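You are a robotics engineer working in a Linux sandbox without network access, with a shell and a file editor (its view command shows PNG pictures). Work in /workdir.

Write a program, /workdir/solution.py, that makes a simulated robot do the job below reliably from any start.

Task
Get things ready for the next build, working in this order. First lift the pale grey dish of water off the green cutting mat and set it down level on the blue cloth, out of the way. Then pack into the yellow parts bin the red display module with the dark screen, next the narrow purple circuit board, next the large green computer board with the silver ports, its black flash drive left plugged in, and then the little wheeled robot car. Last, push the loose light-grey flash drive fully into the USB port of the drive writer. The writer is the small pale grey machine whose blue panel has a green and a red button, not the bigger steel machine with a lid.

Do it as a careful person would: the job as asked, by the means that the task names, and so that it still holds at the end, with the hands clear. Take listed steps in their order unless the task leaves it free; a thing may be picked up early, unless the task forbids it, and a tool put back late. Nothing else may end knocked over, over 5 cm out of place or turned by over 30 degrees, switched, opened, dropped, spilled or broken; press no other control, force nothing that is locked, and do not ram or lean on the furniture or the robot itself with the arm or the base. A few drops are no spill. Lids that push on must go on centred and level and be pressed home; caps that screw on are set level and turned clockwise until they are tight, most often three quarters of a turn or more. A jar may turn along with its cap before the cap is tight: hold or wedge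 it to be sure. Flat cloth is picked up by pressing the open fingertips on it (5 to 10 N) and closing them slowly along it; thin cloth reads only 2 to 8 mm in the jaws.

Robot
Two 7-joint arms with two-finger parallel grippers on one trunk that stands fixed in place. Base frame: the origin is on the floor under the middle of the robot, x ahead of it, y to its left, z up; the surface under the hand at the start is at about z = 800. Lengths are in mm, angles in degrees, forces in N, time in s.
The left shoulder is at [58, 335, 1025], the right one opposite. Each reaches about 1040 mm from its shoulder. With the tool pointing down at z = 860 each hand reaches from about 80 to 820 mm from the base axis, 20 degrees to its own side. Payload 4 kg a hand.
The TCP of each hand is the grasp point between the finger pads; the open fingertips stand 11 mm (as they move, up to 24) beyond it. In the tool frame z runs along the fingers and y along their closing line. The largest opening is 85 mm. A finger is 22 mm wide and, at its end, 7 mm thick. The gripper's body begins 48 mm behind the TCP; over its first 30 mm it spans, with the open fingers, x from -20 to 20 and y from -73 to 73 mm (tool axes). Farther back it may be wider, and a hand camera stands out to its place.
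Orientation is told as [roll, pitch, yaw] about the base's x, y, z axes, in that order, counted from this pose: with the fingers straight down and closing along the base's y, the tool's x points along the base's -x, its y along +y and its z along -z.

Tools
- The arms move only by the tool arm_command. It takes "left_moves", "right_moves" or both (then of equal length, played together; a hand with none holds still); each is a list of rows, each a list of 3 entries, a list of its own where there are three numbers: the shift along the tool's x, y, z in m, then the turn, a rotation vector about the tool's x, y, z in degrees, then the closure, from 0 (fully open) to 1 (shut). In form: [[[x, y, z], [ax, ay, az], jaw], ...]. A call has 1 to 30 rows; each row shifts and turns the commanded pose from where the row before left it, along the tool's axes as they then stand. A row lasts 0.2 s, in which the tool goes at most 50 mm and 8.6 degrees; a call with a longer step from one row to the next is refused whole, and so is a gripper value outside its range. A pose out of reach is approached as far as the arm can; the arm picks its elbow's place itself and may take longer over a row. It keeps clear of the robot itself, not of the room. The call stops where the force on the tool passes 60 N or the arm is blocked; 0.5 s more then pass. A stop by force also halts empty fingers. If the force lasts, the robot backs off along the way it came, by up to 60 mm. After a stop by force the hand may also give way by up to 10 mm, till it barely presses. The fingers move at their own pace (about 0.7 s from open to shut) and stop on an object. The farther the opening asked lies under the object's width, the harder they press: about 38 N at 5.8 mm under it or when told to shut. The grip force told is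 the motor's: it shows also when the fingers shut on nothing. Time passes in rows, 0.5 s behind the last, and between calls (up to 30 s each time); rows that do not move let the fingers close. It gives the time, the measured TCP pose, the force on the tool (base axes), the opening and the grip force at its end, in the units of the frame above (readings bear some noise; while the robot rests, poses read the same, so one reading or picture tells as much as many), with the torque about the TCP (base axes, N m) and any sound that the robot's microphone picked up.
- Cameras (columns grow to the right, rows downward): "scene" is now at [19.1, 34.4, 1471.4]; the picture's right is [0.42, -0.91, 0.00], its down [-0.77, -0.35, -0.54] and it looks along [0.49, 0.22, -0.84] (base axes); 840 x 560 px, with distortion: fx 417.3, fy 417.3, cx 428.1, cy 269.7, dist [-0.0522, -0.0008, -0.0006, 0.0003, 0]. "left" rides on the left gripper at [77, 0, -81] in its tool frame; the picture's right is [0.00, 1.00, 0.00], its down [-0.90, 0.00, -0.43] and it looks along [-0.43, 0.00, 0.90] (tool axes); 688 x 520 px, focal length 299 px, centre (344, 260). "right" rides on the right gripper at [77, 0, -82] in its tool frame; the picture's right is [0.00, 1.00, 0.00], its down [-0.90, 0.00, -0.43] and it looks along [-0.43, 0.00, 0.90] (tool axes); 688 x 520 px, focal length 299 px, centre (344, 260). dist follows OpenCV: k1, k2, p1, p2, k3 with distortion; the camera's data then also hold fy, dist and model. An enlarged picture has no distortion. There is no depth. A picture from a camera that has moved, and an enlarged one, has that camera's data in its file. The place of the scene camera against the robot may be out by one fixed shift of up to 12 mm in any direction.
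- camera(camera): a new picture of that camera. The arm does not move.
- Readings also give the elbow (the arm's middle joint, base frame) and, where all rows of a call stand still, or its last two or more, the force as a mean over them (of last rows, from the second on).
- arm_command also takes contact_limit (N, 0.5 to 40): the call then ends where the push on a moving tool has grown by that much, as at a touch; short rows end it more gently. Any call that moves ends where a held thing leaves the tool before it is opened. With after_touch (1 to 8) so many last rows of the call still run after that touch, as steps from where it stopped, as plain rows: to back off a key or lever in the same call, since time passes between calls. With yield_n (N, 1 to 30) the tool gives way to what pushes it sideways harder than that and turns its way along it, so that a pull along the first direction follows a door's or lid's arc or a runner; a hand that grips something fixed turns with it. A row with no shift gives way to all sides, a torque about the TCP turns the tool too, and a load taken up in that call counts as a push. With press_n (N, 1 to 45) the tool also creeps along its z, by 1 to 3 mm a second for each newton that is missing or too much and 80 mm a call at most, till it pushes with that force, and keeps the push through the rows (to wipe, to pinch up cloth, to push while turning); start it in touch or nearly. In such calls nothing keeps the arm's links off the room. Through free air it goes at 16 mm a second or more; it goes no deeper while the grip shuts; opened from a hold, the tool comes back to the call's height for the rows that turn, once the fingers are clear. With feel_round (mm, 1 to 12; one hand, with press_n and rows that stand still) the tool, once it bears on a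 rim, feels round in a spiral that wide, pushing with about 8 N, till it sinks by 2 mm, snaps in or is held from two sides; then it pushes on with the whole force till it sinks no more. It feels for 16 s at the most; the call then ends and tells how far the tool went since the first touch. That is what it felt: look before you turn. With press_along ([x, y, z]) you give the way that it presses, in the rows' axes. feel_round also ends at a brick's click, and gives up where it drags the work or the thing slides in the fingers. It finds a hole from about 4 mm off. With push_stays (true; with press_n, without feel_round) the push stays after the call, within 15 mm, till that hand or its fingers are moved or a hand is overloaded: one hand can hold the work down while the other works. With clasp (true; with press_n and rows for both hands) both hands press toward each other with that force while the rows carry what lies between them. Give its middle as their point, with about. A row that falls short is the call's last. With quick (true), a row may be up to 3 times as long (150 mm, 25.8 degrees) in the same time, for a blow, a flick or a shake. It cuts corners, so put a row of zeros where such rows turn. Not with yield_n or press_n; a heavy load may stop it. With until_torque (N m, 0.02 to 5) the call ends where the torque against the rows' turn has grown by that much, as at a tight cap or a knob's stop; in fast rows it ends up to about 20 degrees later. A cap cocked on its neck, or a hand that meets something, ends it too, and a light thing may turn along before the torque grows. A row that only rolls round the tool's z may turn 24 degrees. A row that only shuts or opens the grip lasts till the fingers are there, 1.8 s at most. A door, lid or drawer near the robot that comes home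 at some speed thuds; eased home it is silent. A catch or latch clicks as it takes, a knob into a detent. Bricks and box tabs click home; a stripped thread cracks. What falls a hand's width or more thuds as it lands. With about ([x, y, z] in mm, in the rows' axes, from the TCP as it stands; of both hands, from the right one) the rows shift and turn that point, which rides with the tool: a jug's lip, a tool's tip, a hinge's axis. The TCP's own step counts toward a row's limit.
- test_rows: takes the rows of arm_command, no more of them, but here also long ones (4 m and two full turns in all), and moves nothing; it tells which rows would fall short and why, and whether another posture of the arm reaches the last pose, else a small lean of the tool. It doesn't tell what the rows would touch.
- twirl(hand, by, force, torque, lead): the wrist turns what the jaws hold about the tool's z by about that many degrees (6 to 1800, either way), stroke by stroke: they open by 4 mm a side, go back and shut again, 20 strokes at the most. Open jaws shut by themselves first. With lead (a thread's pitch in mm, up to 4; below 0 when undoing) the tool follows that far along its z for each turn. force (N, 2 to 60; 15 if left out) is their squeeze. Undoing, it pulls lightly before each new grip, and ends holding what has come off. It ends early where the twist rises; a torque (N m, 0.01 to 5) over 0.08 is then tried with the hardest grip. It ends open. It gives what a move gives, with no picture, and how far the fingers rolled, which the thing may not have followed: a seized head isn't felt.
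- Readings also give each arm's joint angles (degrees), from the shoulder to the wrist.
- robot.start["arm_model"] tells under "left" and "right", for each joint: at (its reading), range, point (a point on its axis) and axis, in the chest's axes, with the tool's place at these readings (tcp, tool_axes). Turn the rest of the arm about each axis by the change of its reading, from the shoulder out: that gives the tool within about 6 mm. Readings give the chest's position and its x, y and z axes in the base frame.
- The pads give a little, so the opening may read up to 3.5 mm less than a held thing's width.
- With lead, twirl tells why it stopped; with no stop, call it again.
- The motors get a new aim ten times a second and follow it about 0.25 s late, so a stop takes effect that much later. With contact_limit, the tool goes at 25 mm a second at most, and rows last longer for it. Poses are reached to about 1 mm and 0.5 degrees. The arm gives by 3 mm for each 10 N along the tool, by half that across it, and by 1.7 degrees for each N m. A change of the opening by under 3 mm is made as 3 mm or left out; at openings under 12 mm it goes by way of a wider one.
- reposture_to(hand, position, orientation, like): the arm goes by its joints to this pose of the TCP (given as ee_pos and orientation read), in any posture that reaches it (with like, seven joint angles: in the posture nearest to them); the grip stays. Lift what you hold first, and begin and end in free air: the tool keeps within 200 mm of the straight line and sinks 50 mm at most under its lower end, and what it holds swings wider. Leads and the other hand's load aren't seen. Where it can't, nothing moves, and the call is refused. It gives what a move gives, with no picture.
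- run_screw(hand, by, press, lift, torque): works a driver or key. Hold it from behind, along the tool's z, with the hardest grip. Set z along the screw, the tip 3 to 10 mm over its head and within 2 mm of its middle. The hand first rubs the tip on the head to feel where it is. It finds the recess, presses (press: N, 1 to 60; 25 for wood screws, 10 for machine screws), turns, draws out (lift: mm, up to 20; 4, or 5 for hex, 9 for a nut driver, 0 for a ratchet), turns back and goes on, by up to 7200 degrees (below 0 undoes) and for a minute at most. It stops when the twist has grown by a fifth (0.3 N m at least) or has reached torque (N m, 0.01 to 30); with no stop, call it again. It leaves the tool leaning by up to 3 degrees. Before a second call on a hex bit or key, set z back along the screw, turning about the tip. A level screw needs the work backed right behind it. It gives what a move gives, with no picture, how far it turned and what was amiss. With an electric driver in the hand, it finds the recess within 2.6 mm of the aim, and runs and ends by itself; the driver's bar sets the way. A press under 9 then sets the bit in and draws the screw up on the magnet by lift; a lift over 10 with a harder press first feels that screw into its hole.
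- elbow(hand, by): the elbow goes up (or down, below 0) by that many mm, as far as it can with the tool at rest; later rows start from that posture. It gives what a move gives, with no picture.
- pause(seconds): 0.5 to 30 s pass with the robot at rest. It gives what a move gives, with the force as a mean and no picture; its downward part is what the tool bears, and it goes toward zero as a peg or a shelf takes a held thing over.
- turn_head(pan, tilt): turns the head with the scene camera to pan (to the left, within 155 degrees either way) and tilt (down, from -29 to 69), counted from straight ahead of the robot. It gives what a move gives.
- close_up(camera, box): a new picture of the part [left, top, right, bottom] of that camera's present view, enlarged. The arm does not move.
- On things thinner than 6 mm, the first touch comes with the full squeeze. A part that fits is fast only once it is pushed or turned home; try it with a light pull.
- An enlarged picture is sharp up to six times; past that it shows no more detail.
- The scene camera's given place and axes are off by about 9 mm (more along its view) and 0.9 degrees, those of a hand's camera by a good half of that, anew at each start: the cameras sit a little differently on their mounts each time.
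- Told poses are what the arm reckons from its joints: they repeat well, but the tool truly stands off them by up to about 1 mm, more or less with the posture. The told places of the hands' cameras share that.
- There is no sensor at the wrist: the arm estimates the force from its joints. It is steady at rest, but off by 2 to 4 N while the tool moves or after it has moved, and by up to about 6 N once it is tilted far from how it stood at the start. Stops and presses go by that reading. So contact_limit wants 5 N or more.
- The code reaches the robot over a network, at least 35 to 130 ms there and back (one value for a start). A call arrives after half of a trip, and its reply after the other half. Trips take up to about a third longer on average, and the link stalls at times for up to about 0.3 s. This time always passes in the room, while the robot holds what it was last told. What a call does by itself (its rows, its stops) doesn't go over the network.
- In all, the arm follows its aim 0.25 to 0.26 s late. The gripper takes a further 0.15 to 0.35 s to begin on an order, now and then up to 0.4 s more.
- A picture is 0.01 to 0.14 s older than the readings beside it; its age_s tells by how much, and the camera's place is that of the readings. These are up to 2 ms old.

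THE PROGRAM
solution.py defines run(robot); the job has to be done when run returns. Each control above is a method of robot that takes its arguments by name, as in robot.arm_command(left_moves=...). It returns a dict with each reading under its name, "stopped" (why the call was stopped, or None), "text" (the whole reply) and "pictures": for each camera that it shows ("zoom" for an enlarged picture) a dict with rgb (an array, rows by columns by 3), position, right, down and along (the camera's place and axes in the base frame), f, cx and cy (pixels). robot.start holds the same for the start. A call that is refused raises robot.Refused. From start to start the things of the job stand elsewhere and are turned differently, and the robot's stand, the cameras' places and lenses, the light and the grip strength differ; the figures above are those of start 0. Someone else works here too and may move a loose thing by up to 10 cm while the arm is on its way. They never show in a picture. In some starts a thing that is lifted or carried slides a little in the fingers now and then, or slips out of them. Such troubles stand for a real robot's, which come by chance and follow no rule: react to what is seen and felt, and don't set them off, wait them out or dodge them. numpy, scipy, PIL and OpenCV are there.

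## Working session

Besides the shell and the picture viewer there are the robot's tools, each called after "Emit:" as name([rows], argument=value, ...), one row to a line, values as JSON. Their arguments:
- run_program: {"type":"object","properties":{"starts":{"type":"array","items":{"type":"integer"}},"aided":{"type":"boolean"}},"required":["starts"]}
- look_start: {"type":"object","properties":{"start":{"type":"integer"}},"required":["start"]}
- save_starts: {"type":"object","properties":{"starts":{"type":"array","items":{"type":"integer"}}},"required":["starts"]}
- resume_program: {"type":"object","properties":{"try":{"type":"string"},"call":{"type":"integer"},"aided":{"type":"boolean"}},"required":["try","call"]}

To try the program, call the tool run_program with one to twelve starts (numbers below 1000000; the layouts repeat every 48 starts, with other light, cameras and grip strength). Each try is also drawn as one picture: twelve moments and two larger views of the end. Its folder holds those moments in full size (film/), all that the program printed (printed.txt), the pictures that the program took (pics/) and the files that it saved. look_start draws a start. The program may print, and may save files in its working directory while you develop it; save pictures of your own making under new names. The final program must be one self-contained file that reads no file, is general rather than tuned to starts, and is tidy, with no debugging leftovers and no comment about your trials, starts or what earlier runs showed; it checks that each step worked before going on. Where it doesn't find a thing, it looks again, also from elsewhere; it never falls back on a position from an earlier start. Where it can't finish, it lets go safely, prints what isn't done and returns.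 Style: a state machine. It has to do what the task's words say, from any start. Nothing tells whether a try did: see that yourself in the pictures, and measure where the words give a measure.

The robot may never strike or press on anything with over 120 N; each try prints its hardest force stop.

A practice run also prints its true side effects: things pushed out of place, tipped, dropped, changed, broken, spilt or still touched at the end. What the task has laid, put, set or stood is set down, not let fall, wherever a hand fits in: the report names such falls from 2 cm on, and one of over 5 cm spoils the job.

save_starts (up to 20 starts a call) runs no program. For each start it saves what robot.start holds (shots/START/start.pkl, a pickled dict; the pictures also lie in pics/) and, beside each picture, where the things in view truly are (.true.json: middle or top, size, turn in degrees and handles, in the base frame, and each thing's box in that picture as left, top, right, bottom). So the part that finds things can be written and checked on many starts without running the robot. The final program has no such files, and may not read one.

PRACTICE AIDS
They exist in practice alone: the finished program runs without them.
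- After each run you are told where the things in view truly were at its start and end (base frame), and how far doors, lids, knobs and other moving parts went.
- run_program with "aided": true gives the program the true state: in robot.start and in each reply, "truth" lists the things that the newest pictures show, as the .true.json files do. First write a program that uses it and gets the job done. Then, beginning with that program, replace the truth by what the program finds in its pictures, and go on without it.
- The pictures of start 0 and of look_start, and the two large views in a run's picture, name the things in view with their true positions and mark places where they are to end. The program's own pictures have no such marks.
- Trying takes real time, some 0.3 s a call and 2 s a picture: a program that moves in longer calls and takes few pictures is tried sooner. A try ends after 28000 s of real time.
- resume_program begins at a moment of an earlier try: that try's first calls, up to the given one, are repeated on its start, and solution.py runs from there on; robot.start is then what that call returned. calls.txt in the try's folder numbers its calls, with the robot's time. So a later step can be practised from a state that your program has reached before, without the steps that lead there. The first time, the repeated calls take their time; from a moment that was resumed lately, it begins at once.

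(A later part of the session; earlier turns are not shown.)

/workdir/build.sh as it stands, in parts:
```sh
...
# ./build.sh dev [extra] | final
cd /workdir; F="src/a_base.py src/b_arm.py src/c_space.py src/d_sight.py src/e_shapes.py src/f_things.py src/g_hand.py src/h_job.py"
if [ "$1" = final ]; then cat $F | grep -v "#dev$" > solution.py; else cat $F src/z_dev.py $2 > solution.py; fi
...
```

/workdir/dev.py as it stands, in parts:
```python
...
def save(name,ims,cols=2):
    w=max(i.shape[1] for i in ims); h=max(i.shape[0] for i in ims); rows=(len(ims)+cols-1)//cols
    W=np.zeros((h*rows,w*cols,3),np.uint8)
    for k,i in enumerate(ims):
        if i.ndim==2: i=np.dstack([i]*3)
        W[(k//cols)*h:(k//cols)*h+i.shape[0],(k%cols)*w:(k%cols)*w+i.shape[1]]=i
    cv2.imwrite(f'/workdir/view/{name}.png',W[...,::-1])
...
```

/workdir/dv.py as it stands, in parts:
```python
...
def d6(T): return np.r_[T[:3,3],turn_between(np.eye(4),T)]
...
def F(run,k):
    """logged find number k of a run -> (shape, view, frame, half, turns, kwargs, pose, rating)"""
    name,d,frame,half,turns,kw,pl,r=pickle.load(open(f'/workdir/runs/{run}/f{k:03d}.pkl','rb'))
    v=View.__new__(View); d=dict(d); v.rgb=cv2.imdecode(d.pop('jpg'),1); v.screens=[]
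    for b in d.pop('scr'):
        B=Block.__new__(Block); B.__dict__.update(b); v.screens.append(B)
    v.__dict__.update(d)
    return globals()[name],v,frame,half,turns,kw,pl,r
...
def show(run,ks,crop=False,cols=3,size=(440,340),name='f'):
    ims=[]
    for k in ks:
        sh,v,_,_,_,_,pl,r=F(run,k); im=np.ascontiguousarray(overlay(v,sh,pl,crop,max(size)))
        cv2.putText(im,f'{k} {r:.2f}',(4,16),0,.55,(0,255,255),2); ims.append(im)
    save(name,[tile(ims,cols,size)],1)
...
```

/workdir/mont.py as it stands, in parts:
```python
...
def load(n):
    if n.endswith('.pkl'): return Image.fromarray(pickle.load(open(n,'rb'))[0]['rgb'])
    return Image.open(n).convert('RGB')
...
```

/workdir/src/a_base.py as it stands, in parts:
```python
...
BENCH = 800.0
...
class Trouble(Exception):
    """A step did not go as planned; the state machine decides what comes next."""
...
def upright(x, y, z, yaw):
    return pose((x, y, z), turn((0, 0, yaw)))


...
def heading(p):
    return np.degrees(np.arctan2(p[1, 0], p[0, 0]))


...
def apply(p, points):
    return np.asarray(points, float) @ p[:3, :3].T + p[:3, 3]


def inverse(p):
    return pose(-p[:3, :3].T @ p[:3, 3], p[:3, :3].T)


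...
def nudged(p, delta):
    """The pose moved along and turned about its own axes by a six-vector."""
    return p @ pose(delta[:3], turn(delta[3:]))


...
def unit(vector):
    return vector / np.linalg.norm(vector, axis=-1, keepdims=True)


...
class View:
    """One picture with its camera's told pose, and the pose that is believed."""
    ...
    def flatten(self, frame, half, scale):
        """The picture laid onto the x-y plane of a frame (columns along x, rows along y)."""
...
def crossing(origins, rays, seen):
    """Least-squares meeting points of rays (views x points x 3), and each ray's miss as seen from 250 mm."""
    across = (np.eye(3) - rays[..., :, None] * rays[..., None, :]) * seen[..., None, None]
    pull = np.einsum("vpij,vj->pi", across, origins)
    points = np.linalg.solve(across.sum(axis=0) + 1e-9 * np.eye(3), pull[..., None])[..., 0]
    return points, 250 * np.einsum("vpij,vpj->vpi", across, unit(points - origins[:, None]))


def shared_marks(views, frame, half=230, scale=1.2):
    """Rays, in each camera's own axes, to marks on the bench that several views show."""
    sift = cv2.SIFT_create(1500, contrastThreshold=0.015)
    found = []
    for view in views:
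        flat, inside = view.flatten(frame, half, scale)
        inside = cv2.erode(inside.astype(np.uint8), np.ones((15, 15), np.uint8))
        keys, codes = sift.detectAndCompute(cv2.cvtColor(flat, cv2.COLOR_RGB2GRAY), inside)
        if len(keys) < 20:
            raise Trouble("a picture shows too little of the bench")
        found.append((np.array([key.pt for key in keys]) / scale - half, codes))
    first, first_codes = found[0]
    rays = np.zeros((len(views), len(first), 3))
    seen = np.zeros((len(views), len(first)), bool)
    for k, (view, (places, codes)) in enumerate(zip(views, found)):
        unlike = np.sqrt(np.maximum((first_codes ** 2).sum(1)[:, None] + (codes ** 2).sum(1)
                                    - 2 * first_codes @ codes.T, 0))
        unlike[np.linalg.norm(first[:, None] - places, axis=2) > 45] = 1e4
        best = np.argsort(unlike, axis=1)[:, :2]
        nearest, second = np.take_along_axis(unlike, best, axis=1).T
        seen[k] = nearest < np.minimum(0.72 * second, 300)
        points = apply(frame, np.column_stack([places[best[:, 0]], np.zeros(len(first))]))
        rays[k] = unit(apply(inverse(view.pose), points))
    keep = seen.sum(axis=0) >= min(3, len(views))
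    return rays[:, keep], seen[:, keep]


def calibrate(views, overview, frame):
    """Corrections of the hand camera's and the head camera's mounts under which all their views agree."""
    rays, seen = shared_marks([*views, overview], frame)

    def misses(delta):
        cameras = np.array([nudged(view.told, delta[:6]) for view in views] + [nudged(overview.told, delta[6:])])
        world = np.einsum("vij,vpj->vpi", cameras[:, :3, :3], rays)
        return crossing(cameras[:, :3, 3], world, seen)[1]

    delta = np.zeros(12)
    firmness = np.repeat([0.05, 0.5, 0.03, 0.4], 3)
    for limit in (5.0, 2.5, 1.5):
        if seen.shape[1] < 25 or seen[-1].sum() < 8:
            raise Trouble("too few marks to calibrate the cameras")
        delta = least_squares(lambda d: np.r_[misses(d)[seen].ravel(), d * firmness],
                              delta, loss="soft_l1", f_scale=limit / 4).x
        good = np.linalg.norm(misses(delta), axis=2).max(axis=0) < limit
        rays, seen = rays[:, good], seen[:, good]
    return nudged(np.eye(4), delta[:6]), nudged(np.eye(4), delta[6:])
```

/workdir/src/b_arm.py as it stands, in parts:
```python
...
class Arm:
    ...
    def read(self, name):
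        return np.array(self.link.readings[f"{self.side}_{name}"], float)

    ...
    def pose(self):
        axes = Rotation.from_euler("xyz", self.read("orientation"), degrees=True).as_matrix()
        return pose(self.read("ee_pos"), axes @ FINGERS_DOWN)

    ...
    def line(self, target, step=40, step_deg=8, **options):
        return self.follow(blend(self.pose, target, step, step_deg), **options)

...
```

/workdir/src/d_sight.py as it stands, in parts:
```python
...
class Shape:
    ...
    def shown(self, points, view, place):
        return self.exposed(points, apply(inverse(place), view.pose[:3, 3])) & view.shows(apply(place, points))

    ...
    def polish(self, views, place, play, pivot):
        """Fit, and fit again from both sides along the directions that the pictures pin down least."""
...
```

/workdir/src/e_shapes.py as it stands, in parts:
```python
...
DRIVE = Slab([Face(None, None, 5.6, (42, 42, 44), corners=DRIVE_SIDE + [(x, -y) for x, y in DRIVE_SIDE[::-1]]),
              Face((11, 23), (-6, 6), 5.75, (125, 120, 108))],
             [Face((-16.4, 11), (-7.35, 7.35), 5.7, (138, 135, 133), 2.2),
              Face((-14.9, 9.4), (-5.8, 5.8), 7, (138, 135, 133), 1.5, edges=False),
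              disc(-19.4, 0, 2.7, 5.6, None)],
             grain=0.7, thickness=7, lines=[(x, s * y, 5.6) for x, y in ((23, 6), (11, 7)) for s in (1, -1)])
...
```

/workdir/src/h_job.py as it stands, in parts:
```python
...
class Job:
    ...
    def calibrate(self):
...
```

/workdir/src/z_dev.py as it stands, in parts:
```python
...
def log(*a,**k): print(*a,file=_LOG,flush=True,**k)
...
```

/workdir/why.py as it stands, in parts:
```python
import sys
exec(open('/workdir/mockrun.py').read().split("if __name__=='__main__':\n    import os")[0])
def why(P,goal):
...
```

View /workdir/view/f.png

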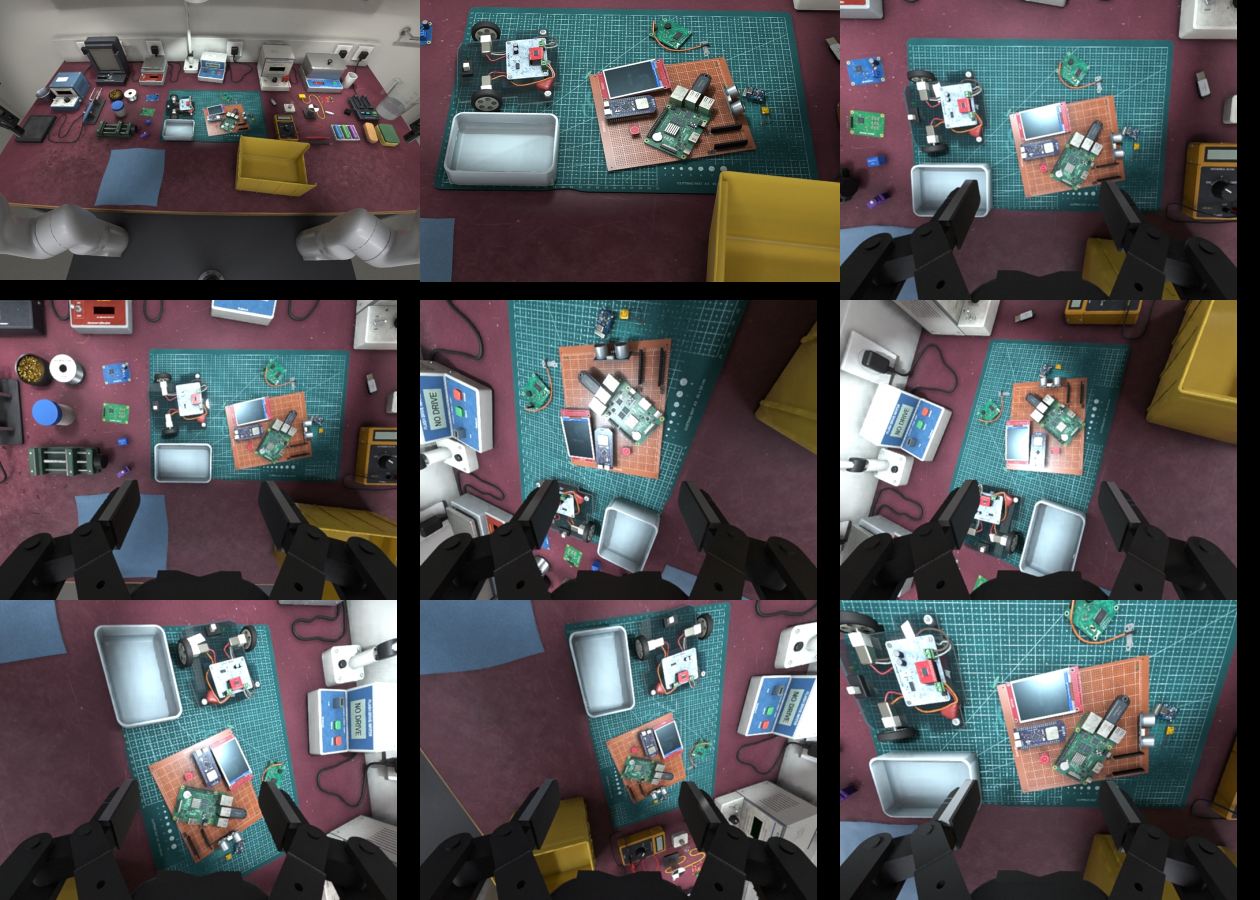

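```bash
cd /workdir; cat runs/018_start53/pics/010_left.json; echo; cat runs/018_start53/pics/007_zoom.json; echo; cat > caltest.py <<'E'
from dv import *
import glob,json
def PV(f):
    d=json.load(open(f[:-4]+'.json')); d['rgb']=cv2.imread(f)[...,::-1].copy(); return View(d)
def calviews(run):
    fs=sorted(glob.glob(f'runs/{run}/pics/*.png'))[3:]
    z=[f for f in fs if 'zoom' in f][0]; i=fs.index(z); out={'left':[],'right':[]}
    for f in fs[i+1:]:
        if 'scene' in f or 'zoom' in f: break
        out['left' if 'left' in f else 'right'].append(PV(f))
    mat=F(run,1)[6]; mat=upright(*mat[:2,3],BENCH,heading(mat))
    return PV(z),out,upright(*apply(mat,(-74,0,5)),0)
if __name__=='__main__':
  for run in sys.argv[1:]:
    ov,vs,frame=calviews(run)
    for h in vs:
        if not vs[h]: continue
        rays,seen=shared_marks([*vs[h],ov],frame); print(run,h,seen.shape,seen.sum(1),end=' ')
        try: a,b=calibrate(vs[h],ov,frame); print(d6(a),d6(b))
        except Trouble as e: print(e)
E
python caltest.py 018_start53 018_start50 018_start51 018_start55 018_start35 018_start4
```

```text
{"position": [566.4, 0.4, 1103.4], "right": [-0.0008, -1.0, -0.0025], "down": [-0.9955, 0.0006, 0.0943], "along": [-0.0943, 0.0025, -0.9955], "f": 298.6, "cx": 344.0, "cy": 260.0, "age_s": 0.032}
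{"position": [30.2, -0.0, 1475.0], "right": [0.0001, -1.0, 0.0], "down": [-0.8198, -0.0001, -0.5727], "along": [0.5727, 0.0, -0.8198], "f": 1344.5, "cx": 415.0, "cy": 332.4, "age_s": 0.036}
018_start53 left (8, 182) [182  98  53  76  68  52  99  28] too few marks to calibrate the cameras
018_start50 left (8, 170) [170  89  42  62  81  48  84  51] [-1.32  0.85 -7.65 -0.27  0.61 -0.4 ] [-0.42 13.6   7.93  0.33 -0.56 -1.61]
018_start50 right (9, 344) [344 148 105 151 138  98  84 132 123] [-4.48  3.64 -1.15 -0.2  -0.36 -0.24] [-2.41  5.28  4.76 -0.18 -0.48 -1.18]
018_start51 left (9, 331) [331 124  78 102 153 119  77 140 119] [ 2.98 -0.6  -7.71  0.14 -0.24  0.18] [-0.44  7.84 -6.07  0.44 -0.24  0.67]
018_start51 right (8, 299) [299 149  86 113 104  87 129 109] [ 0.25  1.97  3.9  -0.53 -0.   -0.01] [ 3.36  2.41 -4.58  0.23 -0.38  0.57]
018_start55 left (8, 176) [176 105  42  67  76  70  64  69] [-2.55 -0.36  5.93 -0.15  0.34  0.3 ] [ 0.17 -3.88 -2.33  0.31  0.15 -0.78]
018_start55 right (8, 275) [275 104  85 140 104  71 111 123] [-6.48 -0.97 -2.89  0.07  0.47  0.04] [-3.13 -2.38 -0.11  0.28  0.31 -0.77]
018_start35 left (8, 341) [341 133 141 158 118  96 155  65] [ 3.37  3.77 14.17  0.24 -0.01 -0.19] [ 1.96 23.77  8.14 -0.06 -0.54  0.74]
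018_start35 right (9, 332) [332 153  82 130 123 128  81 131  64] [ 4.71  2.01  2.74  0.04  0.16 -0.31] [ 3.78 24.92 10.41 -0.12 -0.5   0.72]
018_start4 left (8, 194) [194  97  60  65  84  60  81  84] [-0.    2.81  3.03  0.24  0.15  0.21] [ 2.59 -0.59  1.31  0.42 -0.49  0.37]
018_start4 right (9, 208) [208 106  57  82 114  65  46  88  54] [-1.09 -2.77 -6.41  0.26  0.27 -0.18] [ 5.43  2.45  7.14  0.77 -0.66  0.22]
```

```bash
cd /workdir; python - <<'E'
from caltest import *
ov,vs,frame=calviews('018_start53')
views=vs['left']
rays, seen = shared_marks([*views, ov], frame)
def misses(delta):
    cameras = np.array([nudged(view.told, delta[:6]) for view in views] + [nudged(ov.told, delta[6:])])
    world = np.einsum("vij,vpj->vpi", cameras[:, :3, :3], rays)
    return crossing(cameras[:, :3, 3], world, seen)[1]
delta = np.zeros(12)
firmness = np.repeat([0.05, 0.5, 0.03, 0.4], 3)
for limit in (5.0, 2.5, 1.5):
    delta = least_squares(lambda d: np.r_[misses(d)[seen].ravel(), d * firmness], delta, loss="soft_l1", f_scale=limit / 4).x
    m=np.linalg.norm(misses(delta), axis=2)
    print(delta, seen.sum(1), m[-1][seen[-1]].round(1))
    good = m.max(axis=0) < limit
    rays, seen = rays[:, good], seen[:, good]
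a=ov.flatten(frame,230,1.2)[0]; b=views[0].flatten(frame,230,1.2)[0]
save('f',[a,b],2)
print(frame[:3,3])
E
grep -i "mat\b" shots/5/pics/000_scene.true.json | head -3; python -c "
import json
for t in json.load(open('/workdir/shots/5/pics/000_scene.true.json'))['things']:
    if 'mat' in t['name'] or 'cloth' in t['name']: print(t)"
```

```text
[ -1.81  -0.47  -5.09  -0.21   0.01  -1.    50.08 -50.58   1.59  -4.47  -3.66  -2.39] [182  98  53  76  68  52  99  28] [ 2.6  4.1  4.4 11.   5.4  3.3  3.2  3.2  2.5  0.8  0.8  1.9  2.6  2.2  4.   3.2  5.3  4.8  1.   0.2  3.   3.6  2.5  1.4  2.3  3.1  2.2  0.8]
[ -1.1    1.72  -5.73   0.21  -0.09  -0.56 -10.24  24.46  -0.15  -0.13   0.59   0.65] [116  70  22  54  52  39  74   5] [0.8 0.1 0.1 0.7 0.6]
[-0.97  1.67 -5.88  0.21 -0.1  -0.53 -0.31 11.35  8.32 -1.07 -0.12  0.69] [110  66  22  53  51  36  69   4] [0.1 0.2 0.2 0.6]
[538.09  -3.36 805.  ]
{'name': 'screen cloth', 'centre': [277.0, 298.0, 801.0], 'corners': [[387.0, 194.0, 801.0], [381.0, 411.0, 801.0], [161.0, 407.0, 801.0], [167.0, 189.0, 802.0]], 'top_z': 802.0, 'own_corners': [[161.0, 407.0, 801.0], [167.0, 189.0, 802.0], [387.0, 194.0, 801.0], [381.0, 411.0, 801.0]], 'lies_open': 1.0, 'box': [254, 229, 425, 376]}
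```

View /workdir/view/f.png

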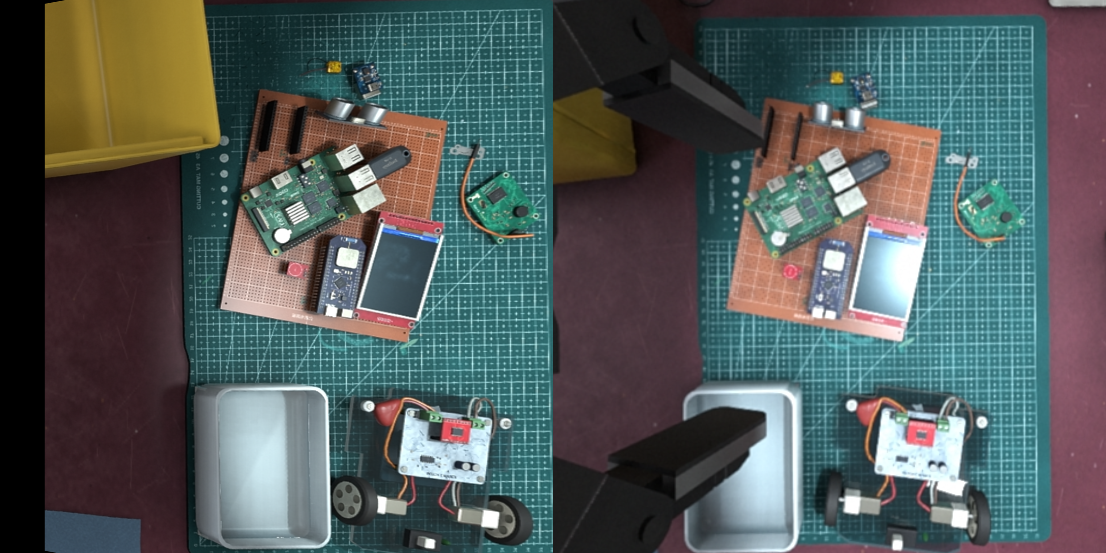

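```bash
cd /workdir; python - <<'E'
s=open('src/a_base.py').read()
a=s.index('def shared_marks'); b=s.index('def calibrate')
s=s[:a]+'''def twins(marks, others, shift, radius):
    """For each mark, the place of the other view's likest mark near where the shift puts it, and whether it stands out."""
    (places, codes), (other_places, other_codes) = marks, others
    unlike = np.sqrt(np.maximum((codes ** 2).sum(1)[:, None] + (other_codes ** 2).sum(1) - 2 * codes @ other_codes.T, 0))
    unlike[np.linalg.norm(places[:, None] + shift - other_places, axis=2) > radius] = 1e4
    best = np.argsort(unlike, axis=1)[:, :2]
    nearest, second = np.take_along_axis(unlike, best, axis=1).T
    return other_places[best[:, 0]], nearest < np.minimum(0.72 * second, 300)


def shared_marks(views, frame, half=230, scale=1.2):
    """Rays, in each camera's own axes, to marks on the bench that several views show."""
    sift = cv2.SIFT_create(2500, contrastThreshold=0.015)
    found = []
    for view in views:
        flat, inside = view.flatten(frame, half, scale)
        inside = cv2.erode(inside.astype(np.uint8), np.ones((15, 15), np.uint8))
        keys, codes = sift.detectAndCompute(cv2.cvtColor(flat, cv2.COLOR_RGB2GRAY), inside)
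        if len(keys) < 20:
            raise Trouble("a picture shows too little of the bench")
        found.append((np.array([key.pt for key in keys]) / scale - half, codes))
    rays, seen = [], []
    for view, marks in zip(views, found):
        places, paired = twins(found[0], marks, 0, 120)
        shifts = np.vstack([(places - found[0][0])[paired], (0, 0)])
        common = shifts[np.argmax((np.linalg.norm(shifts[:, None] - shifts, axis=2) < 10).sum(axis=1))]
        places, paired = twins(found[0], marks, common, 32)
        rays.append(unit(apply(inverse(view.pose) @ frame, np.column_stack([places, np.zeros(len(places))]))))
        seen.append(paired)
    keep = np.sum(seen, axis=0) >= 3
    return np.array(rays)[:, keep], np.array(seen)[:, keep]


'''+s[b:]
open('src/a_base.py','w').write(s)
E
cat > caltest2.py <<'E'
from caltest import *
from multiprocessing import Pool
def job(run):
    ov,vs,frame=calviews(run); out=[]; rng=np.random.default_rng(1)
    for h in vs:
        if len(vs[h])<5: continue
        ov.told=ov.pose=t0 if h=='right' and 't0' in dir() else ov.told; t0=ov.told
        rays,seen=shared_marks([*vs[h],ov],frame)
        t=time.time()
        try: a,b=calibrate(vs[h],ov,frame)
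        except Trouble as e: out.append(f'{run} {h} FAIL'); continue
        t=time.time()-t
        errs=[]
        P=apply(frame,[(x,y,0) for x in(-250,0,250) for y in(-300,0,300)])
        ref=copy.copy(ov); ref.pose=t0@b
        def ground(v,px):
            loc=apply(inverse(ref.pose),P); d=loc@v[:3,:3].T; return v[:3,3]+d*((805-v[2,3])/d[:,2:])
        raw=np.linalg.norm(ground(t0,0)-P,axis=1)[4]
        for k in range(3):
            ov.told=ov.pose=nudged(t0@b,np.r_[rng.normal(0,18,3),rng.normal(0,1.7,3)])
            e0=np.linalg.norm(ground(ov.told,0)-P,axis=1)[4]
            try: a2,b2=calibrate(vs[h],ov,frame); errs.append('%.0f>%.1f/%.1f'%(e0,np.linalg.norm(ground(ov.told@b2,0)-P,axis=1).max(),np.linalg.norm(a2[:3,3]-a[:3,3])))
            except Trouble: errs.append('%.0f FAIL'%e0)
        ov.told=ov.pose=t0
        out.append(f'{run[:3]}_{run[9:]} {h[0]} n{seen.shape[1]} h{seen[-1].sum()} {d6(a).round(1)} {d6(b).round(1)} raw {raw:.0f} {" ".join(errs)} {t:.1f}s')
    return '\n'.join(out)
runs=[r.split('/')[1] for r in sorted(glob.glob('runs/01[78]_*'))]
with Pool(6) as p:
    for o in p.map(job,runs): print(o)
E
nproc; OMP_NUM_THREADS=1 python caltest2.py | sed 's/  */ /g'
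```

```text
2
017_0 l n437 h135 [-3. -1.2 4.7 -0. -0. -0.3] [ 5.4 1.8 -12. -0.1 -0.6 0. ] raw 6 71>1.8/0.1 8>4.3/0.1 30>3.9/0.1 23.9s
017_0 r n326 h67 [-0.7 -2.2 -5.5 -0.6 0.2 -0.1] [-3.6 1.8 -4.3 -0.1 -0.2 0.2] raw 7 23>5.3/0.1 53>6.4/0.0 119 FAIL 25.8s

017_18 l n431 h168 [-1.9 0.4 4.2 0.4 -0.1 -0.2] [ -0.8 -10. 4.1 0.7 -0.9 0.1] raw 29 67>1.2/0.1 9>0.7/0.1 28>1.1/0.0 23.5s
017_18 r n328 h103 [ 4.6 4.3 3.5 -0. -0.2 -0.1] [ -2. -11. 7.9 0.6 -0.9 0.1] raw 30 20>1.6/0.1 53>1.0/0.1 113>4.2/0.2 23.9s
017_35 l n480 h115 [ 4.1 3.2 14. 0.2 -0.1 -0.3] [ 1.1 23.9 7.2 -0.1 -0.5 0.6] raw 35 75>1.0/0.0 7>2.5/0.0 32>2.1/0.0 23.6s
017_35 r n508 h122 [ 4.6 2. 2.9 0.1 0.2 -0.3] [ 2. 24.3 10.4 -0.2 -0.4 0.8] raw 38 24>1.8/0.0 54>3.1/0.1 124>21.1/0.0 24.4s
017_4 l n288 h106 [0.6 2.8 2.1 0.2 0. 0.3] [-0.2 -0.7 -2.9 0.4 -0.3 0.4] raw 10 65>1.9/0.3 9>0.8/0.2 27>0.8/0.1 21.7s
017_4 r n252 h63 [-0.5 -3.9 -6.4 0. 0.2 -0. ] [ 4.9 2.9 7.5 0.8 -0.6 0.4] raw 11 19>1.0/0.1 54>2.6/0.1 109>12.2/0.1 19.4s
017_6 l n424 h174 [ 0.2 -0.5 -2.9 0.1 0.2 -0.5] [ 0.8 7.8 -9.2 0.7 0. 0.5] raw 4 66>0.8/0.1 9>0.7/0.1 27>1.1/0.1 20.8s
017_6 r n240 h86 [ 4.7 2.9 -5.8 0.1 0.5 0.1] [ 8.1 12.5 -8.5 1. -0.3 0.6] raw 5 20>3.1/0.2 53>2.0/0.1 113 FAIL 21.0s
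018_35 l n470 h133 [ 3.4 3.8 14.2 0.2 -0. -0.2] [ 1.5 21.2 7. -0.2 -0.5 0.7] raw 35 74>16.4/0.1 7>0.9/0.1 32>1.7/0.0 21.7s
018_35 r n502 h138 [ 4.6 2.1 2.8 0.1 0.2 -0.3] [-0.4 21.8 11.3 -0.3 -0.3 0.9] raw 38 24>1.7/0.0 54>0.7/0.1 124>27.8/0.1 23.5s
018_4 l n308 h135 [0.1 2.8 2.8 0.3 0.1 0.2] [ 2.9 -0.4 -0.1 0.4 -0.5 0.4] raw 10 65>0.8/0.1 9>0.8/0.2 27>2.3/0.1 20.1s
018_4 r n287 h70 [-1.2 -2.7 -6.6 0.3 0.3 -0.2] [14.2 -2. 7.8 0.5 -1.2 0.3] raw 12 19>2.6/0.1 54>3.9/0.1 108>3.9/0.1 15.3s
018_50 l n214 h64 [-1.4 0.7 -7.3 -0.3 0.6 -0.4] [-0.6 6.2 5.6 -0.2 -0.6 -1.5] raw 16 66>1.5/0.1 9>1.8/0.1 27>0.9/0.0 19.5s
018_50 r n439 h144 [-4.5 3.6 -1. -0.2 -0.4 -0.2] [-3.9 5. 4.7 -0.2 -0.4 -1.2] raw 15 20>1.2/0.1 53>1.6/0.1 112>1.4/0.1 16.9s
018_51 l n450 h142 [ 2.9 -0.9 -7.7 0.1 -0.2 0.1] [ 1.4 5. -6. 0.3 -0.4 0.6] raw 4 63>0.8/0.1 8>1.0/0.1 26>0.7/0.0 19.2s
018_51 r n412 h150 [ 0.2 2. 3.9 -0.5 -0. 0. ] [ 1.9 2.6 -4.7 0.2 -0.3 0.6] raw 4 18>1.8/0.1 55>0.8/0.0 104>2.2/0.1 13.5s
018_53 l n260 h70 [-1. 1.7 -6. 0.2 -0.1 -0.5] [ 0.3 11.5 -0.8 -1.4 -0.1 -0.9] raw 42 65>5.5/0.2 9>4.7/0.1 27>1.5/0.1 18.8s
018_55 l n248 h106 [-2.5 -0.5 5.6 -0.2 0.3 0.3] [-0.8 -3. -2.5 0.4 0.2 -0.9] raw 11 64>0.9/0.0 9>1.2/0.1 26>1.4/0.0 19.1s
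018_55 r n371 h165 [-6.5 -0.9 -3.2 0.1 0.5 0. ] [-3.3 -3.3 -0.6 0.2 0.3 -0.7] raw 8 19>0.2/0.1 52>1.0/0.1 111>1.7/0.1 11.4s
```

```bash
cd /workdir; R=1 ./lg 018_start4 '== plan flash' 110
```

```text
== plan flash drive call 238
239 t509 l 23 P 267 540 1093 O -0 0 -179 F -1 -0 0 w 85 
240 t511 r 4 P 270 -540 1090 O 0 0 -179 F 1 -0 -1 w 32 
== approach flash drive call 240
241 t516 r 23 P 676 -234 900 O -0 -30 20 F 0 -1 -0 w 32 
 find#63 DRIVE r 0.56 697 -230 802 0 -0 20 | rel -1 -2 -1 -0 -0 0.1
 find#64 DRIVE r 0.15 696 -235 812 88 18 18 | rel -5 -0 10 -0 3 -0.0
== grasp flash drive call 242
243 t519 r 6 P 675 -238 868 O 0 -30 19 F -1 0 -0 w 32 
244 t523 r 20 CL P 677 -237 827 O -0 -29 20 F 1 -0 1 w 32 TOUCH 16
245 t524 r 4 P 676 -238 829 O -0 -30 20 F 0 -2 -0 w 32 
246 t526 r 4 P 676 -238 830 O -0 -30 20 F -0 -0 1 w 0 
247 t528 r 4 P 676 -238 829 O -0 -30 20 F -0 -0 -1 w 32 
!! TROUBLE the fingers did not get round the flash drive
== recover flash drive call 247
248 t531 r 9 P 676 -238 889 O -0 -30 20 F 1 -0 -1 w 32 
249 t536 r 23 P 270 -540 1090 O -0 -0 179 F 1 1 -2 w 32 
 find#65 WRITER r 0.77 857 23 800 0 -0 -96 | rel -0 0 0 0 -0 -96.6
 find#66 WRITER r 0.77 857 23 800 0 -0 -96 | rel 0 0 0 0 0 0.0
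== seek flash drive call 251
 find#67 DRIVE r 0.53 703 -226 804 -0 -0 19 | rel 5 3 0 -0 -0 19.4
 find#68 DRIVE r 0.53 703 -226 804 -0 -0 19 | rel -0 0 0 -0 -0 -0.1
 find#69 DRIVE r 0.25 817 -322 812 5 124 124 | rel 119 0 95 -0 174 0.0
 find#70 DRIVE r 0.21 818 -325 812 90 -1 -1 | rel -1 0 -2 0 -176 0.0
== plan flash drive call 254
255 t553 r 4 P 270 -539 1090 O -0 -0 179 F 1 0 -2 w 32 
== approach flash drive call 255
256 t558 r 23 P 685 -230 902 O -0 -20 19 F -2 -0 -2 w 32 
 find#71 DRIVE r 0.58 702 -228 802 -0 0 19 | rel -1 -2 -1 -0 0 0.0
 find#72 DRIVE r 0.21 701 -222 812 88 19 19 | rel -0 -0 -0 -0 5 -0.0
== grasp flash drive call 257
258 t562 r 6 P 684 -235 869 O -0 -20 19 F -0 -0 -0 w 32 
259 t566 r 20 CL P 684 -234 825 O 0 -19 19 F -1 -1 -0 w 32 TOUCH 20
260 t568 r 4 P 684 -234 827 O 0 -19 19 F -1 -1 -1 w 32 
261 t570 r 4 P 684 -234 827 O 0 -19 19 F -1 -1 -1 w 17 
262 t573 r 13 P 684 -235 897 O 0 -19 19 F -0 1 -1 w 17 
== dispatch flash drive call 262
== aim flash drive call 262
263 t581 r 30 P 738 73 918 O 0 70 173 F 0 -0 -0 w 17 
264 t582 r 1 P 738 73 918 O -0 70 173 F 0 -0 -0 w 17 
 find#73 WRITER r 0.75 855 23 800 0 -0 -96 | rel 0 -1 0 0 -0 -0.3
 find#74 PORT r 0.76 830 62 843 0 -0 -96 | rel -0 1 -0 0 0 -0.0
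== align flash drive call 266
267 t586 r 8 P 807 64 902 O 0 70 173 F -1 -0 1 w 17 
268 t590 l 18 P 745 191 976 O 54 0 -129 F 1 -0 -0 w 85 
 find#75 PORT r 0.72 829 62 843 0 -0 -96 | rel 0 -1 -0 -0 0 -0.0
 find#76 DRIVE r 0.39 866 57 873 -163 10 68 | rel 10 -0 -32 -0 44 0.0
== align flash drive call 269
!! TROUBLE the port cannot be reached with the drive as it is held
== recover flash drive call 269
270 t596 l 18 P 270 541 1088 O 0 0 179 F 1 -0 -0 w 85 
271 t598 r 7 P 807 64 943 O 0 70 173 F -0 0 -0 w 17 
272 t605 r 30 P 762 -46 925 O -41 34 94 F 0 1 -0 w 17 
273 t612 r 30 P 716 -156 908 O -25 -4 54 F -1 -0 -0 w 17 
274 t617 r 23 P 684 -233 896 O 0 -20 19 F 0 0 -3 w 17 
 find#77 WRITER r 0.77 857 23 800 0 -0 -96 | rel 0 0 0 0 -0 -96.6
 find#78 WRITER r 0.77 857 23 800 0 -0 -96 | rel 0 0 0 0 0 0.0
== dispatch flash drive call 276
== hand_over flash drive call 276
277 t624 l 4 P 270 541 1088 O 0 0 179 F 0 0 -0 w 33 
278 t631 r 30 P 635 -256 910 O -15 26 150 F -0 -2 -0 w 17 
279 t636 r 26 P 464 7 1017 O 54 30 -54 F 1 -0 0 w 17 
280 t640 l 15 P 519 94 1085 O 25 -0 177 F -0 0 0 w 33 
 find#79 DRIVE r 0.05 488 31 992 72 13 -54 | rel -21 -0 11 -0 -47 -0.0
282 t648 l 24 P 448 105 1033 O -54 30 54 F 0 0 -0 w 33 
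283 t650 l 7 P 470 72 1010 O -54 30 54 F 0 2 0 w 33 
284 t653 l 13 CL P 482 54 998 O -54 30 54 F 0 1 -0 w 33 
285 t654 l 4 P 482 54 998 O -54 30 54 F 0 1 -0 w 0 
286 t656 l 4 P 482 54 998 O -54 30 54 F 0 1 -0 w 32 
287 t659 l 10 P 440 115 1041 O -54 30 54 F 1 -1 -1 w 32 
!! TROUBLE the other hand got no hold of the flash drive
== recover flash drive call 287
288 t663 l 18 P 269 540 1089 O -0 0 179 F 0 -1 2 w 32 
289 t669 rep l 0 P 270 540 1089 O 0 0 179 F -0 1 0 w 32 
290 t676 r 30 P 590 -131 948 O 31 -7 -17 F -0 -0 -1 w 17 
291 t682 r 24 P 684 -233 897 O 0 -19 19 F 0 1 0 w 17 
 find#80 WRITER r 0.77 857 23 800 0 -0 -96 | rel -0 0 0 0 -0 -96.7
 find#81 WRITER r 0.77 857 23 800 0 -0 -96 | rel 0 0 0 0 0 0.0
== dispatch flash drive call 293
== hand_over flash drive call 293
294 t692 rep l 0 P 269 539 1090 O -0 -0 179 F -1 0 0 w 32 
295 t693 l 4 P 269 539 1090 O -0 -0 179 F -2 0 0 w 32 
296 t698 r 20 P 463 7 1015 O 54 30 -54 F 1 0 -1 w 17 
297 t702 l 15 P 519 94 1086 O 25 0 177 F -0 1 0 w 32 
 find#82 DRIVE r 0.07 486 29 993 78 24 -44 | rel -24 -0 12 0 -33 -0.0
299 t709 l 22 P 446 104 1031 O -54 30 54 F -0 0 1 w 32 
300 t711 l 7 P 470 72 1009 O -55 30 54 F -0 1 -0 w 32 
301 t714 l 14 CL P 482 54 998 O -55 30 54 F 1 1 0 w 32 
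302 t716 l 4 P 482 54 998 O -55 30 54 F 0 1 0 w 0 
303 t718 l 4 P 482 54 998 O -55 30 54 F 1 2 0 w 32 
304 t721 l 11 P 439 115 1039 O -55 30 54 F 1 -0 -0 w 32 
!! TROUBLE the other hand got no hold of the flash drive
== recover flash drive call 304
305 t726 l 23 P 270 540 1089 O 0 -0 179 F 1 -0 0 w 32 
306 t734 r 30 P 566 -70 976 O 11 50 -128 F -0 -0 -0 w 17 
307 t740 r 30 P 629 -149 937 O -27 31 157 F -2 -0 -1 w 17 
308 t747 r 30 P 659 -206 910 O -31 1 106 F -1 0 -2 w 17 
309 t753 r 30 P 676 -234 896 O -13 -18 51 F -0 -0 -1 w 17 
310 t758 r 18 P 684 -233 896 O -0 -20 19 F -0 -0 -2 w 17 
 find#83 WRITER r 0.76 857 23 800 0 -0 -96 | rel -0 0 0 0 -0 -96.7
 find#84 WRITER r 0.77 857 23 800 0 -0 -96 | rel 0 0 0 0 0 0.0
== dispatch flash drive call 312
== hand_over flash drive call 312
313 t764 l 4 P 270 540 1088 O 0 -0 179 F 0 -0 0 w 32 
314 t771 r 30 P 642 -229 932 O -18 29 152 F -0 -1 -1 w 17 
315 t776 r 24 P 465 8 1017 O 54 30 -54 F -0 0 -0 w 17 
316 t780 l 15 P 521 96 1084 O 24 0 176 F -1 1 -0 w 32 
 find#85 DRIVE r 0.03 491 31 991 73 14 -53 | rel -20 -0 13 -0 -45 -0.0
318 t786 l 17 P 449 104 1034 O -54 30 54 F -0 0 -0 w 32 
319 t788 l 7 P 472 72 1012 O -54 30 54 F -0 1 0 w 32 
```

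```bash
cd /workdir; python - <<'E'
from dv import *
show('018_start4',[63,71,76,79,82,74],cols=3,size=(440,340))
E
```

```text
(no output)
```

View /workdir/view/f.png

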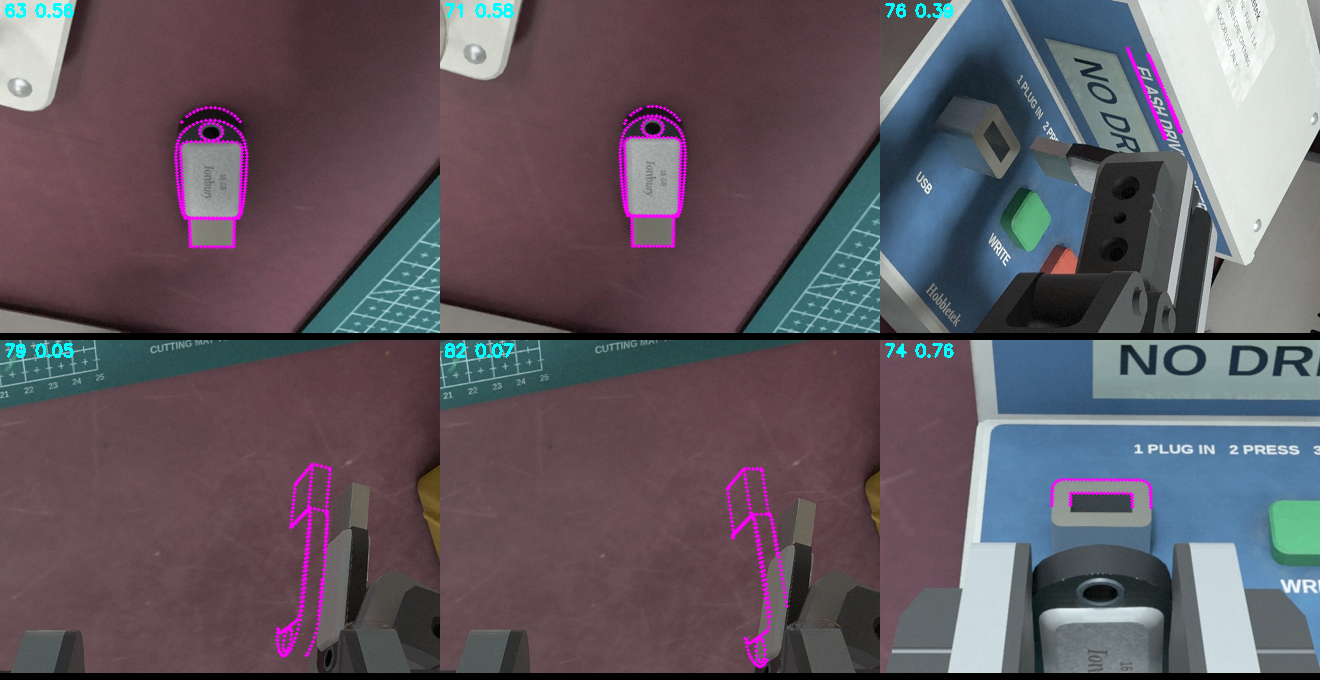

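```bash
cd /workdir; cat > wit.py <<'E'
from dv import *
import re
L=[]
for r in sorted(glob.glob('runs/018_*')):
    run=r.split('/')[1]; st=''
    for l in open(r+'/log.txt'):
        if l.startswith('=='): st=l.split()[1]
        m=re.match(r'\s+find#(\d+) DRIVE',l)
        if m and st in('align','hand_over','confirm'): L.append((run,int(m[1]),st))
if __name__=='__main__':
  for run,k,st in L:
    if run.endswith('t4') and k>82: continue
    sh,v,frame,half,turns,kw,pl,r=F(run,k)
    exp=frame@kw['rest']; f=sh.polish([v],exp,kw['play'],kw['pivot'])
    print(run,k,st,'r %.2f'%r,'shown %.2f'%sh.shown(sh.points,v,pl).mean(),'d',d6(inverse(exp)@pl).round(1),'| direct %.2f'%f.rating,'shown %.2f'%sh.shown(sh.points,v,f.pose).mean(),d6(inverse(exp)@f.pose).round(1))
E
python wit.py | sed 's/  */ /g'
```

```text
018_start35 80 hand_over r 0.63 shown 0.55 d [-0.7 -0. -1.5 -0. 1.5 -0.1] | direct 0.63 shown 0.55 [-0.7 -0. -1.5 -0. 1.5 -0.1]
018_start35 81 hand_over r 0.49 shown 0.40 d [-0.1 -0. 1.4 -0. -1.7 -0. ] | direct 0.49 shown 0.40 [-0.1 -0. 1.4 -0. -1.7 -0. ]
018_start35 85 align r 0.45 shown 0.32 d [ 1.9 0. -0.4 0. 2.2 -0. ] | direct 0.45 shown 0.32 [ 1.9 0. -0.5 0. 2.1 -0. ]
018_start35 86 confirm r 0.61 shown 0.39 d [-1.8 0.2 2.5 1. -1.7 -0.1] | direct 0.61 shown 0.39 [-1.5 0.1 2.4 0.1 -1.8 0.1]
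018_start4 76 align r 0.39 shown 0.37 d [ 10.2 -0. -32.8 -0. 44. 0. ] | direct 0.42 shown 0.26 [ 3.1 0. -0.3 0. -0.5 -0. ]
018_start4 79 hand_over r 0.05 shown 0.52 d [-21.5 -0. 11.9 -0. -47.5 -0. ] | direct 0.02 shown 0.57 [ 0. -0. 0.1 -0. 0.2 -0. ]
018_start4 82 hand_over r 0.07 shown 0.48 d [-24.7 -0. 12.5 0. -33.7 -0. ] | direct 0.02 shown 0.57 [ 0.1 -0. 0.3 -0. 0. -0. ]
018_start50 72 hand_over r 0.47 shown 0.51 d [ 0.6 0. 0.6 -0. 0.5 -0.1] | direct 0.47 shown 0.51 [ 0.6 0. 0.6 -0. 0.5 -0.1]
018_start50 76 align r 0.48 shown 0.29 d [ 0.8 0.5 -0. 0. 0. 0.5] | direct 0.48 shown 0.29 [ 0.8 0.5 -0. 0. 0. 0.6]
018_start50 77 confirm r 0.65 shown 0.45 d [ 2.2 1.3 0.4 0.2 -0.2 0.4] | direct 0.65 shown 0.45 [ 2.2 1.3 0.4 0.2 -0.3 0.4]
018_start51 51 hand_over r 0.50 shown 0.41 d [ 1.6 -0. 1.4 -0.1 0.2 0. ] | direct 0.50 shown 0.41 [ 1.6 -0. 1.4 -0.1 0.1 0. ]
018_start51 55 align r 0.50 shown 0.26 d [ 1.3 -1.4 -0. 0. 0. 1.2] | direct 0.49 shown 0.26 [ 1.3 -1.4 -0. 0. 0. 1.2]
018_start51 56 confirm r 0.61 shown 0.46 d [ 2.7 -0. 0.4 0.1 1. 0.5] | direct 0.62 shown 0.46 [2.5 0.5 0.4 0.1 1. 0.4]
018_start55 56 hand_over r 0.51 shown 0.49 d [-0.3 -0. -0.7 -0. 0.9 0. ] | direct 0.50 shown 0.49 [-0.3 -0. -0.7 -0. 1. 0. ]
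018_start55 60 align r 0.56 shown 0.32 d [ 1.3 0.3 -0. 0. 0. 0.9] | direct 0.57 shown 0.32 [ 1.3 0.3 -0. 0. 0. 0.9]
018_start55 61 confirm r 0.67 shown 0.44 d [ 2.7 1.8 -0.1 0.1 -0.2 0.2] | direct 0.67 shown 0.44 [ 2.8 1.9 -0.1 0.2 -0.2 0.2]
```

```bash
cd /workdir; python - <<'E'
import json,numpy as np
for s in range(48):
    T={}
    for c in ['scene','left','right']:
        for t in json.load(open(f'/workdir/shots/{s}/pics/000_{c}.true.json'))['things']: T[t['name']]=t
    off=np.array(T['screen cloth']['centre'])-[377,348,801]
    if s==0:
        print(T['water dish'])
        for n,t in T.items():
            c=np.array(t.get('centre',t.get('top',[0,0,0])))
            if c[1]>100 and c[0]<760: print(n,c,t.get('size'),t.get('yaw'),t.get('top_z'))
    d,c=T['water dish'],T['robot car']
    print(s,(np.array(d['centre'])-off)[:2].astype(int),int(d['yaw']),(np.array(c['centre'])-off)[:2].astype(int),int(c['yaw']),end=' | ' if s%3<2 else '\n')
E
R=1 ./lg 018_start50 '== grasp dish' 24
```

```text
{'name': 'water dish', 'centre': [570.0, 195.0, 819.0], 'size': [86.0, 125.0, 32.0], 'yaw': 0.0, 'tilt': 0, 'foot_top_z': [803.0, 835.0], 'box': [531, 255, 651, 317]}
water dish [570. 195. 819.] [86.0, 125.0, 32.0] 0.0 None
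screen cloth [377. 348. 801.] None None 802.0
robot car [710. 175. 818.] [132.0, 125.0, 31.0] -93.0 None
servo motor [545. 335. 813.] [32.0, 12.0, 26.0] -55.0 None
0 [570 195] 0 [710 175] -93 | 1 [570 195] 0 [710 175] -93 | 2 [570 195] 0 [710 175] -93
3 [570 195] 0 [694 214] -87 | 4 [570 195] 0 [721 204] -93 | 5 [570 195] 0 [701 204] -82
6 [570 195] 0 [710 175] -93 | 7 [581 226] -6 [710 175] -93 | 8 [570 195] 0 [724 192] -87
9 [570 195] 0 [710 175] -93 | 10 [570 195] 0 [710 175] -93 | 11 [570 195] 0 [710 175] -93
12 [571 213] -162 [710 175] -93 | 13 [570 195] 0 [710 175] -93 | 14 [570 195] 0 [720 198] -73
15 [570 195] 0 [710 175] -93 | 16 [571 203] -6 [704 197] -93 | 17 [570 195] 0 [710 175] -93
18 [570 195] 0 [706 204] -80 | 19 [570 195] 0 [710 175] -93 | 20 [570 195] 0 [711 215] -111
21 [570 195] 0 [710 175] -93 | 22 [570 195] 0 [710 175] -93 | 23 [570 195] 0 [710 175] -93
24 [570 195] 0 [710 175] -93 | 25 [568 186] -1 [710 175] -93 | 26 [570 195] 0 [710 175] -93
27 [570 195] 0 [710 175] -93 | 28 [570 195] 0 [710 175] -93 | 29 [570 195] 0 [730 204] -114
30 [570 195] 0 [710 175] -93 | 31 [574 214] 15 [710 175] -93 | 32 [570 195] 0 [710 175] -93
33 [570 195] 0 [710 175] -93 | 34 [562 226] 175 [710 175] -93 | 35 [570 195] 0 [710 175] -93
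36 [570 195] 0 [713 197] -102 | 37 [560 221] -3 [710 175] -93 | 38 [570 195] 0 [710 175] -93
39 [570 195] 0 [710 175] -93 | 40 [570 195] 0 [710 175] -93 | 41 [570 195] 0 [710 175] -93
42 [570 195] 0 [739 213] -102 | 43 [570 195] 0 [710 175] -93 | 44 [570 195] 0 [710 175] -93
45 [570 195] 0 [710 175] -93 | 46 [570 195] 0 [697 215] -97 | 47 [615 179] 177 [739 196] -89
== grasp dish of water call 66
67 t134 l 5 P 561 195 881 O 0 0 -90 F 1 2 0 w 24 
68 t138 l 17 CL P 561 195 841 O 0 -0 -90 F -0 1 2 w 24 
69 t140 l 4 P 561 195 840 O 0 -0 -90 F -0 1 2 w 2 
70 t142 l 13 P 562 196 911 O 0 -0 -90 F -1 1 -1 w 0 STOP row 12 (left hand): the held thing left the tool; the commanded 
== dispatch dish of water call 70
!! TROUBLE the dish of water has left the fingers
== recover dish of water call 70
71 t144 l 4 P 562 196 911 O 0 -0 -90 F -0 0 -1 w 24 
72 t148 l 15 P 269 539 1089 O 0 0 -179 F -0 1 -1 w 24 
 find#27 CLOTH r 0.64 326 345 800 -0 -0 -179 | rel 0 0 -0 -0 -0 -179.0
 find#28 CLOTH r 0.63 326 345 800 -0 -0 -179 | rel -0 -0 -0 0 -0 -0.0
== seek dish of water call 75
 find#29 DISH r 0.62 539 191 804 -0 -0 1 | rel 19 -5 -0 -0 -0 1.1
 find#30 DISH r 0.56 539 191 803 -0 -0 -178 | rel 0 0 -0 0 0 180.0
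 find#31 CAR r 0.49 659 175 804 -0 0 -92 | rel -0 -0 -0 -0 0 -92.4
 find#32 CAR r 0.47 659 175 804 -0 0 -92 | rel -0 0 -0 -0 -0 -0.2
== plan dish of water call 79
80 t158 l 4 P 269 539 1089 O 0 0 -179 F -0 1 -1 w 24 
== approach dish of water call 80
81 t162 l 14 P 496 190 909 O -0 0 -89 F -0 1 -0 w 24 
 find#33 DISH r 0.63 540 195 805 -0 -0 -179 | rel -1 -3 1 0 -0 -0.2
 find#34 CAR r 0.57 662 174 802 0 0 -92 | rel 1 2 -1 0 0 -0.2
== grasp dish of water call 82
```

```bash
cd /workdir; python - <<'E'
from caltest import *
ov,vs,frame=calviews('018_start53')
a,b=calibrate(vs['left'],ov,frame)
v=vs['left'][1]; v.pose=v.told@a
fr=upright(574,0,802,0)
im=v.flatten(fr@pose((-100,150,0)),(260,330),1.5)[0]
im=np.ascontiguousarray(im)
for x in range(-350,160,50):
    k=int((x+100+260)*1.5); cv2.line(im,(k,0),(k,im.shape[0]),(255,255,0),1); cv2.putText(im,str(x),(k+2,12),0,.4,(0,255,255),1)
for y in range(-150,480,50):
    k=int((y-150+330)*1.5); cv2.line(im,(0,k),(im.shape[1],k),(255,255,0),1); cv2.putText(im,str(y),(2,k-2),0,.4,(0,255,255),1)
save('f',[im],1)
E
```

```text
(no output)
```

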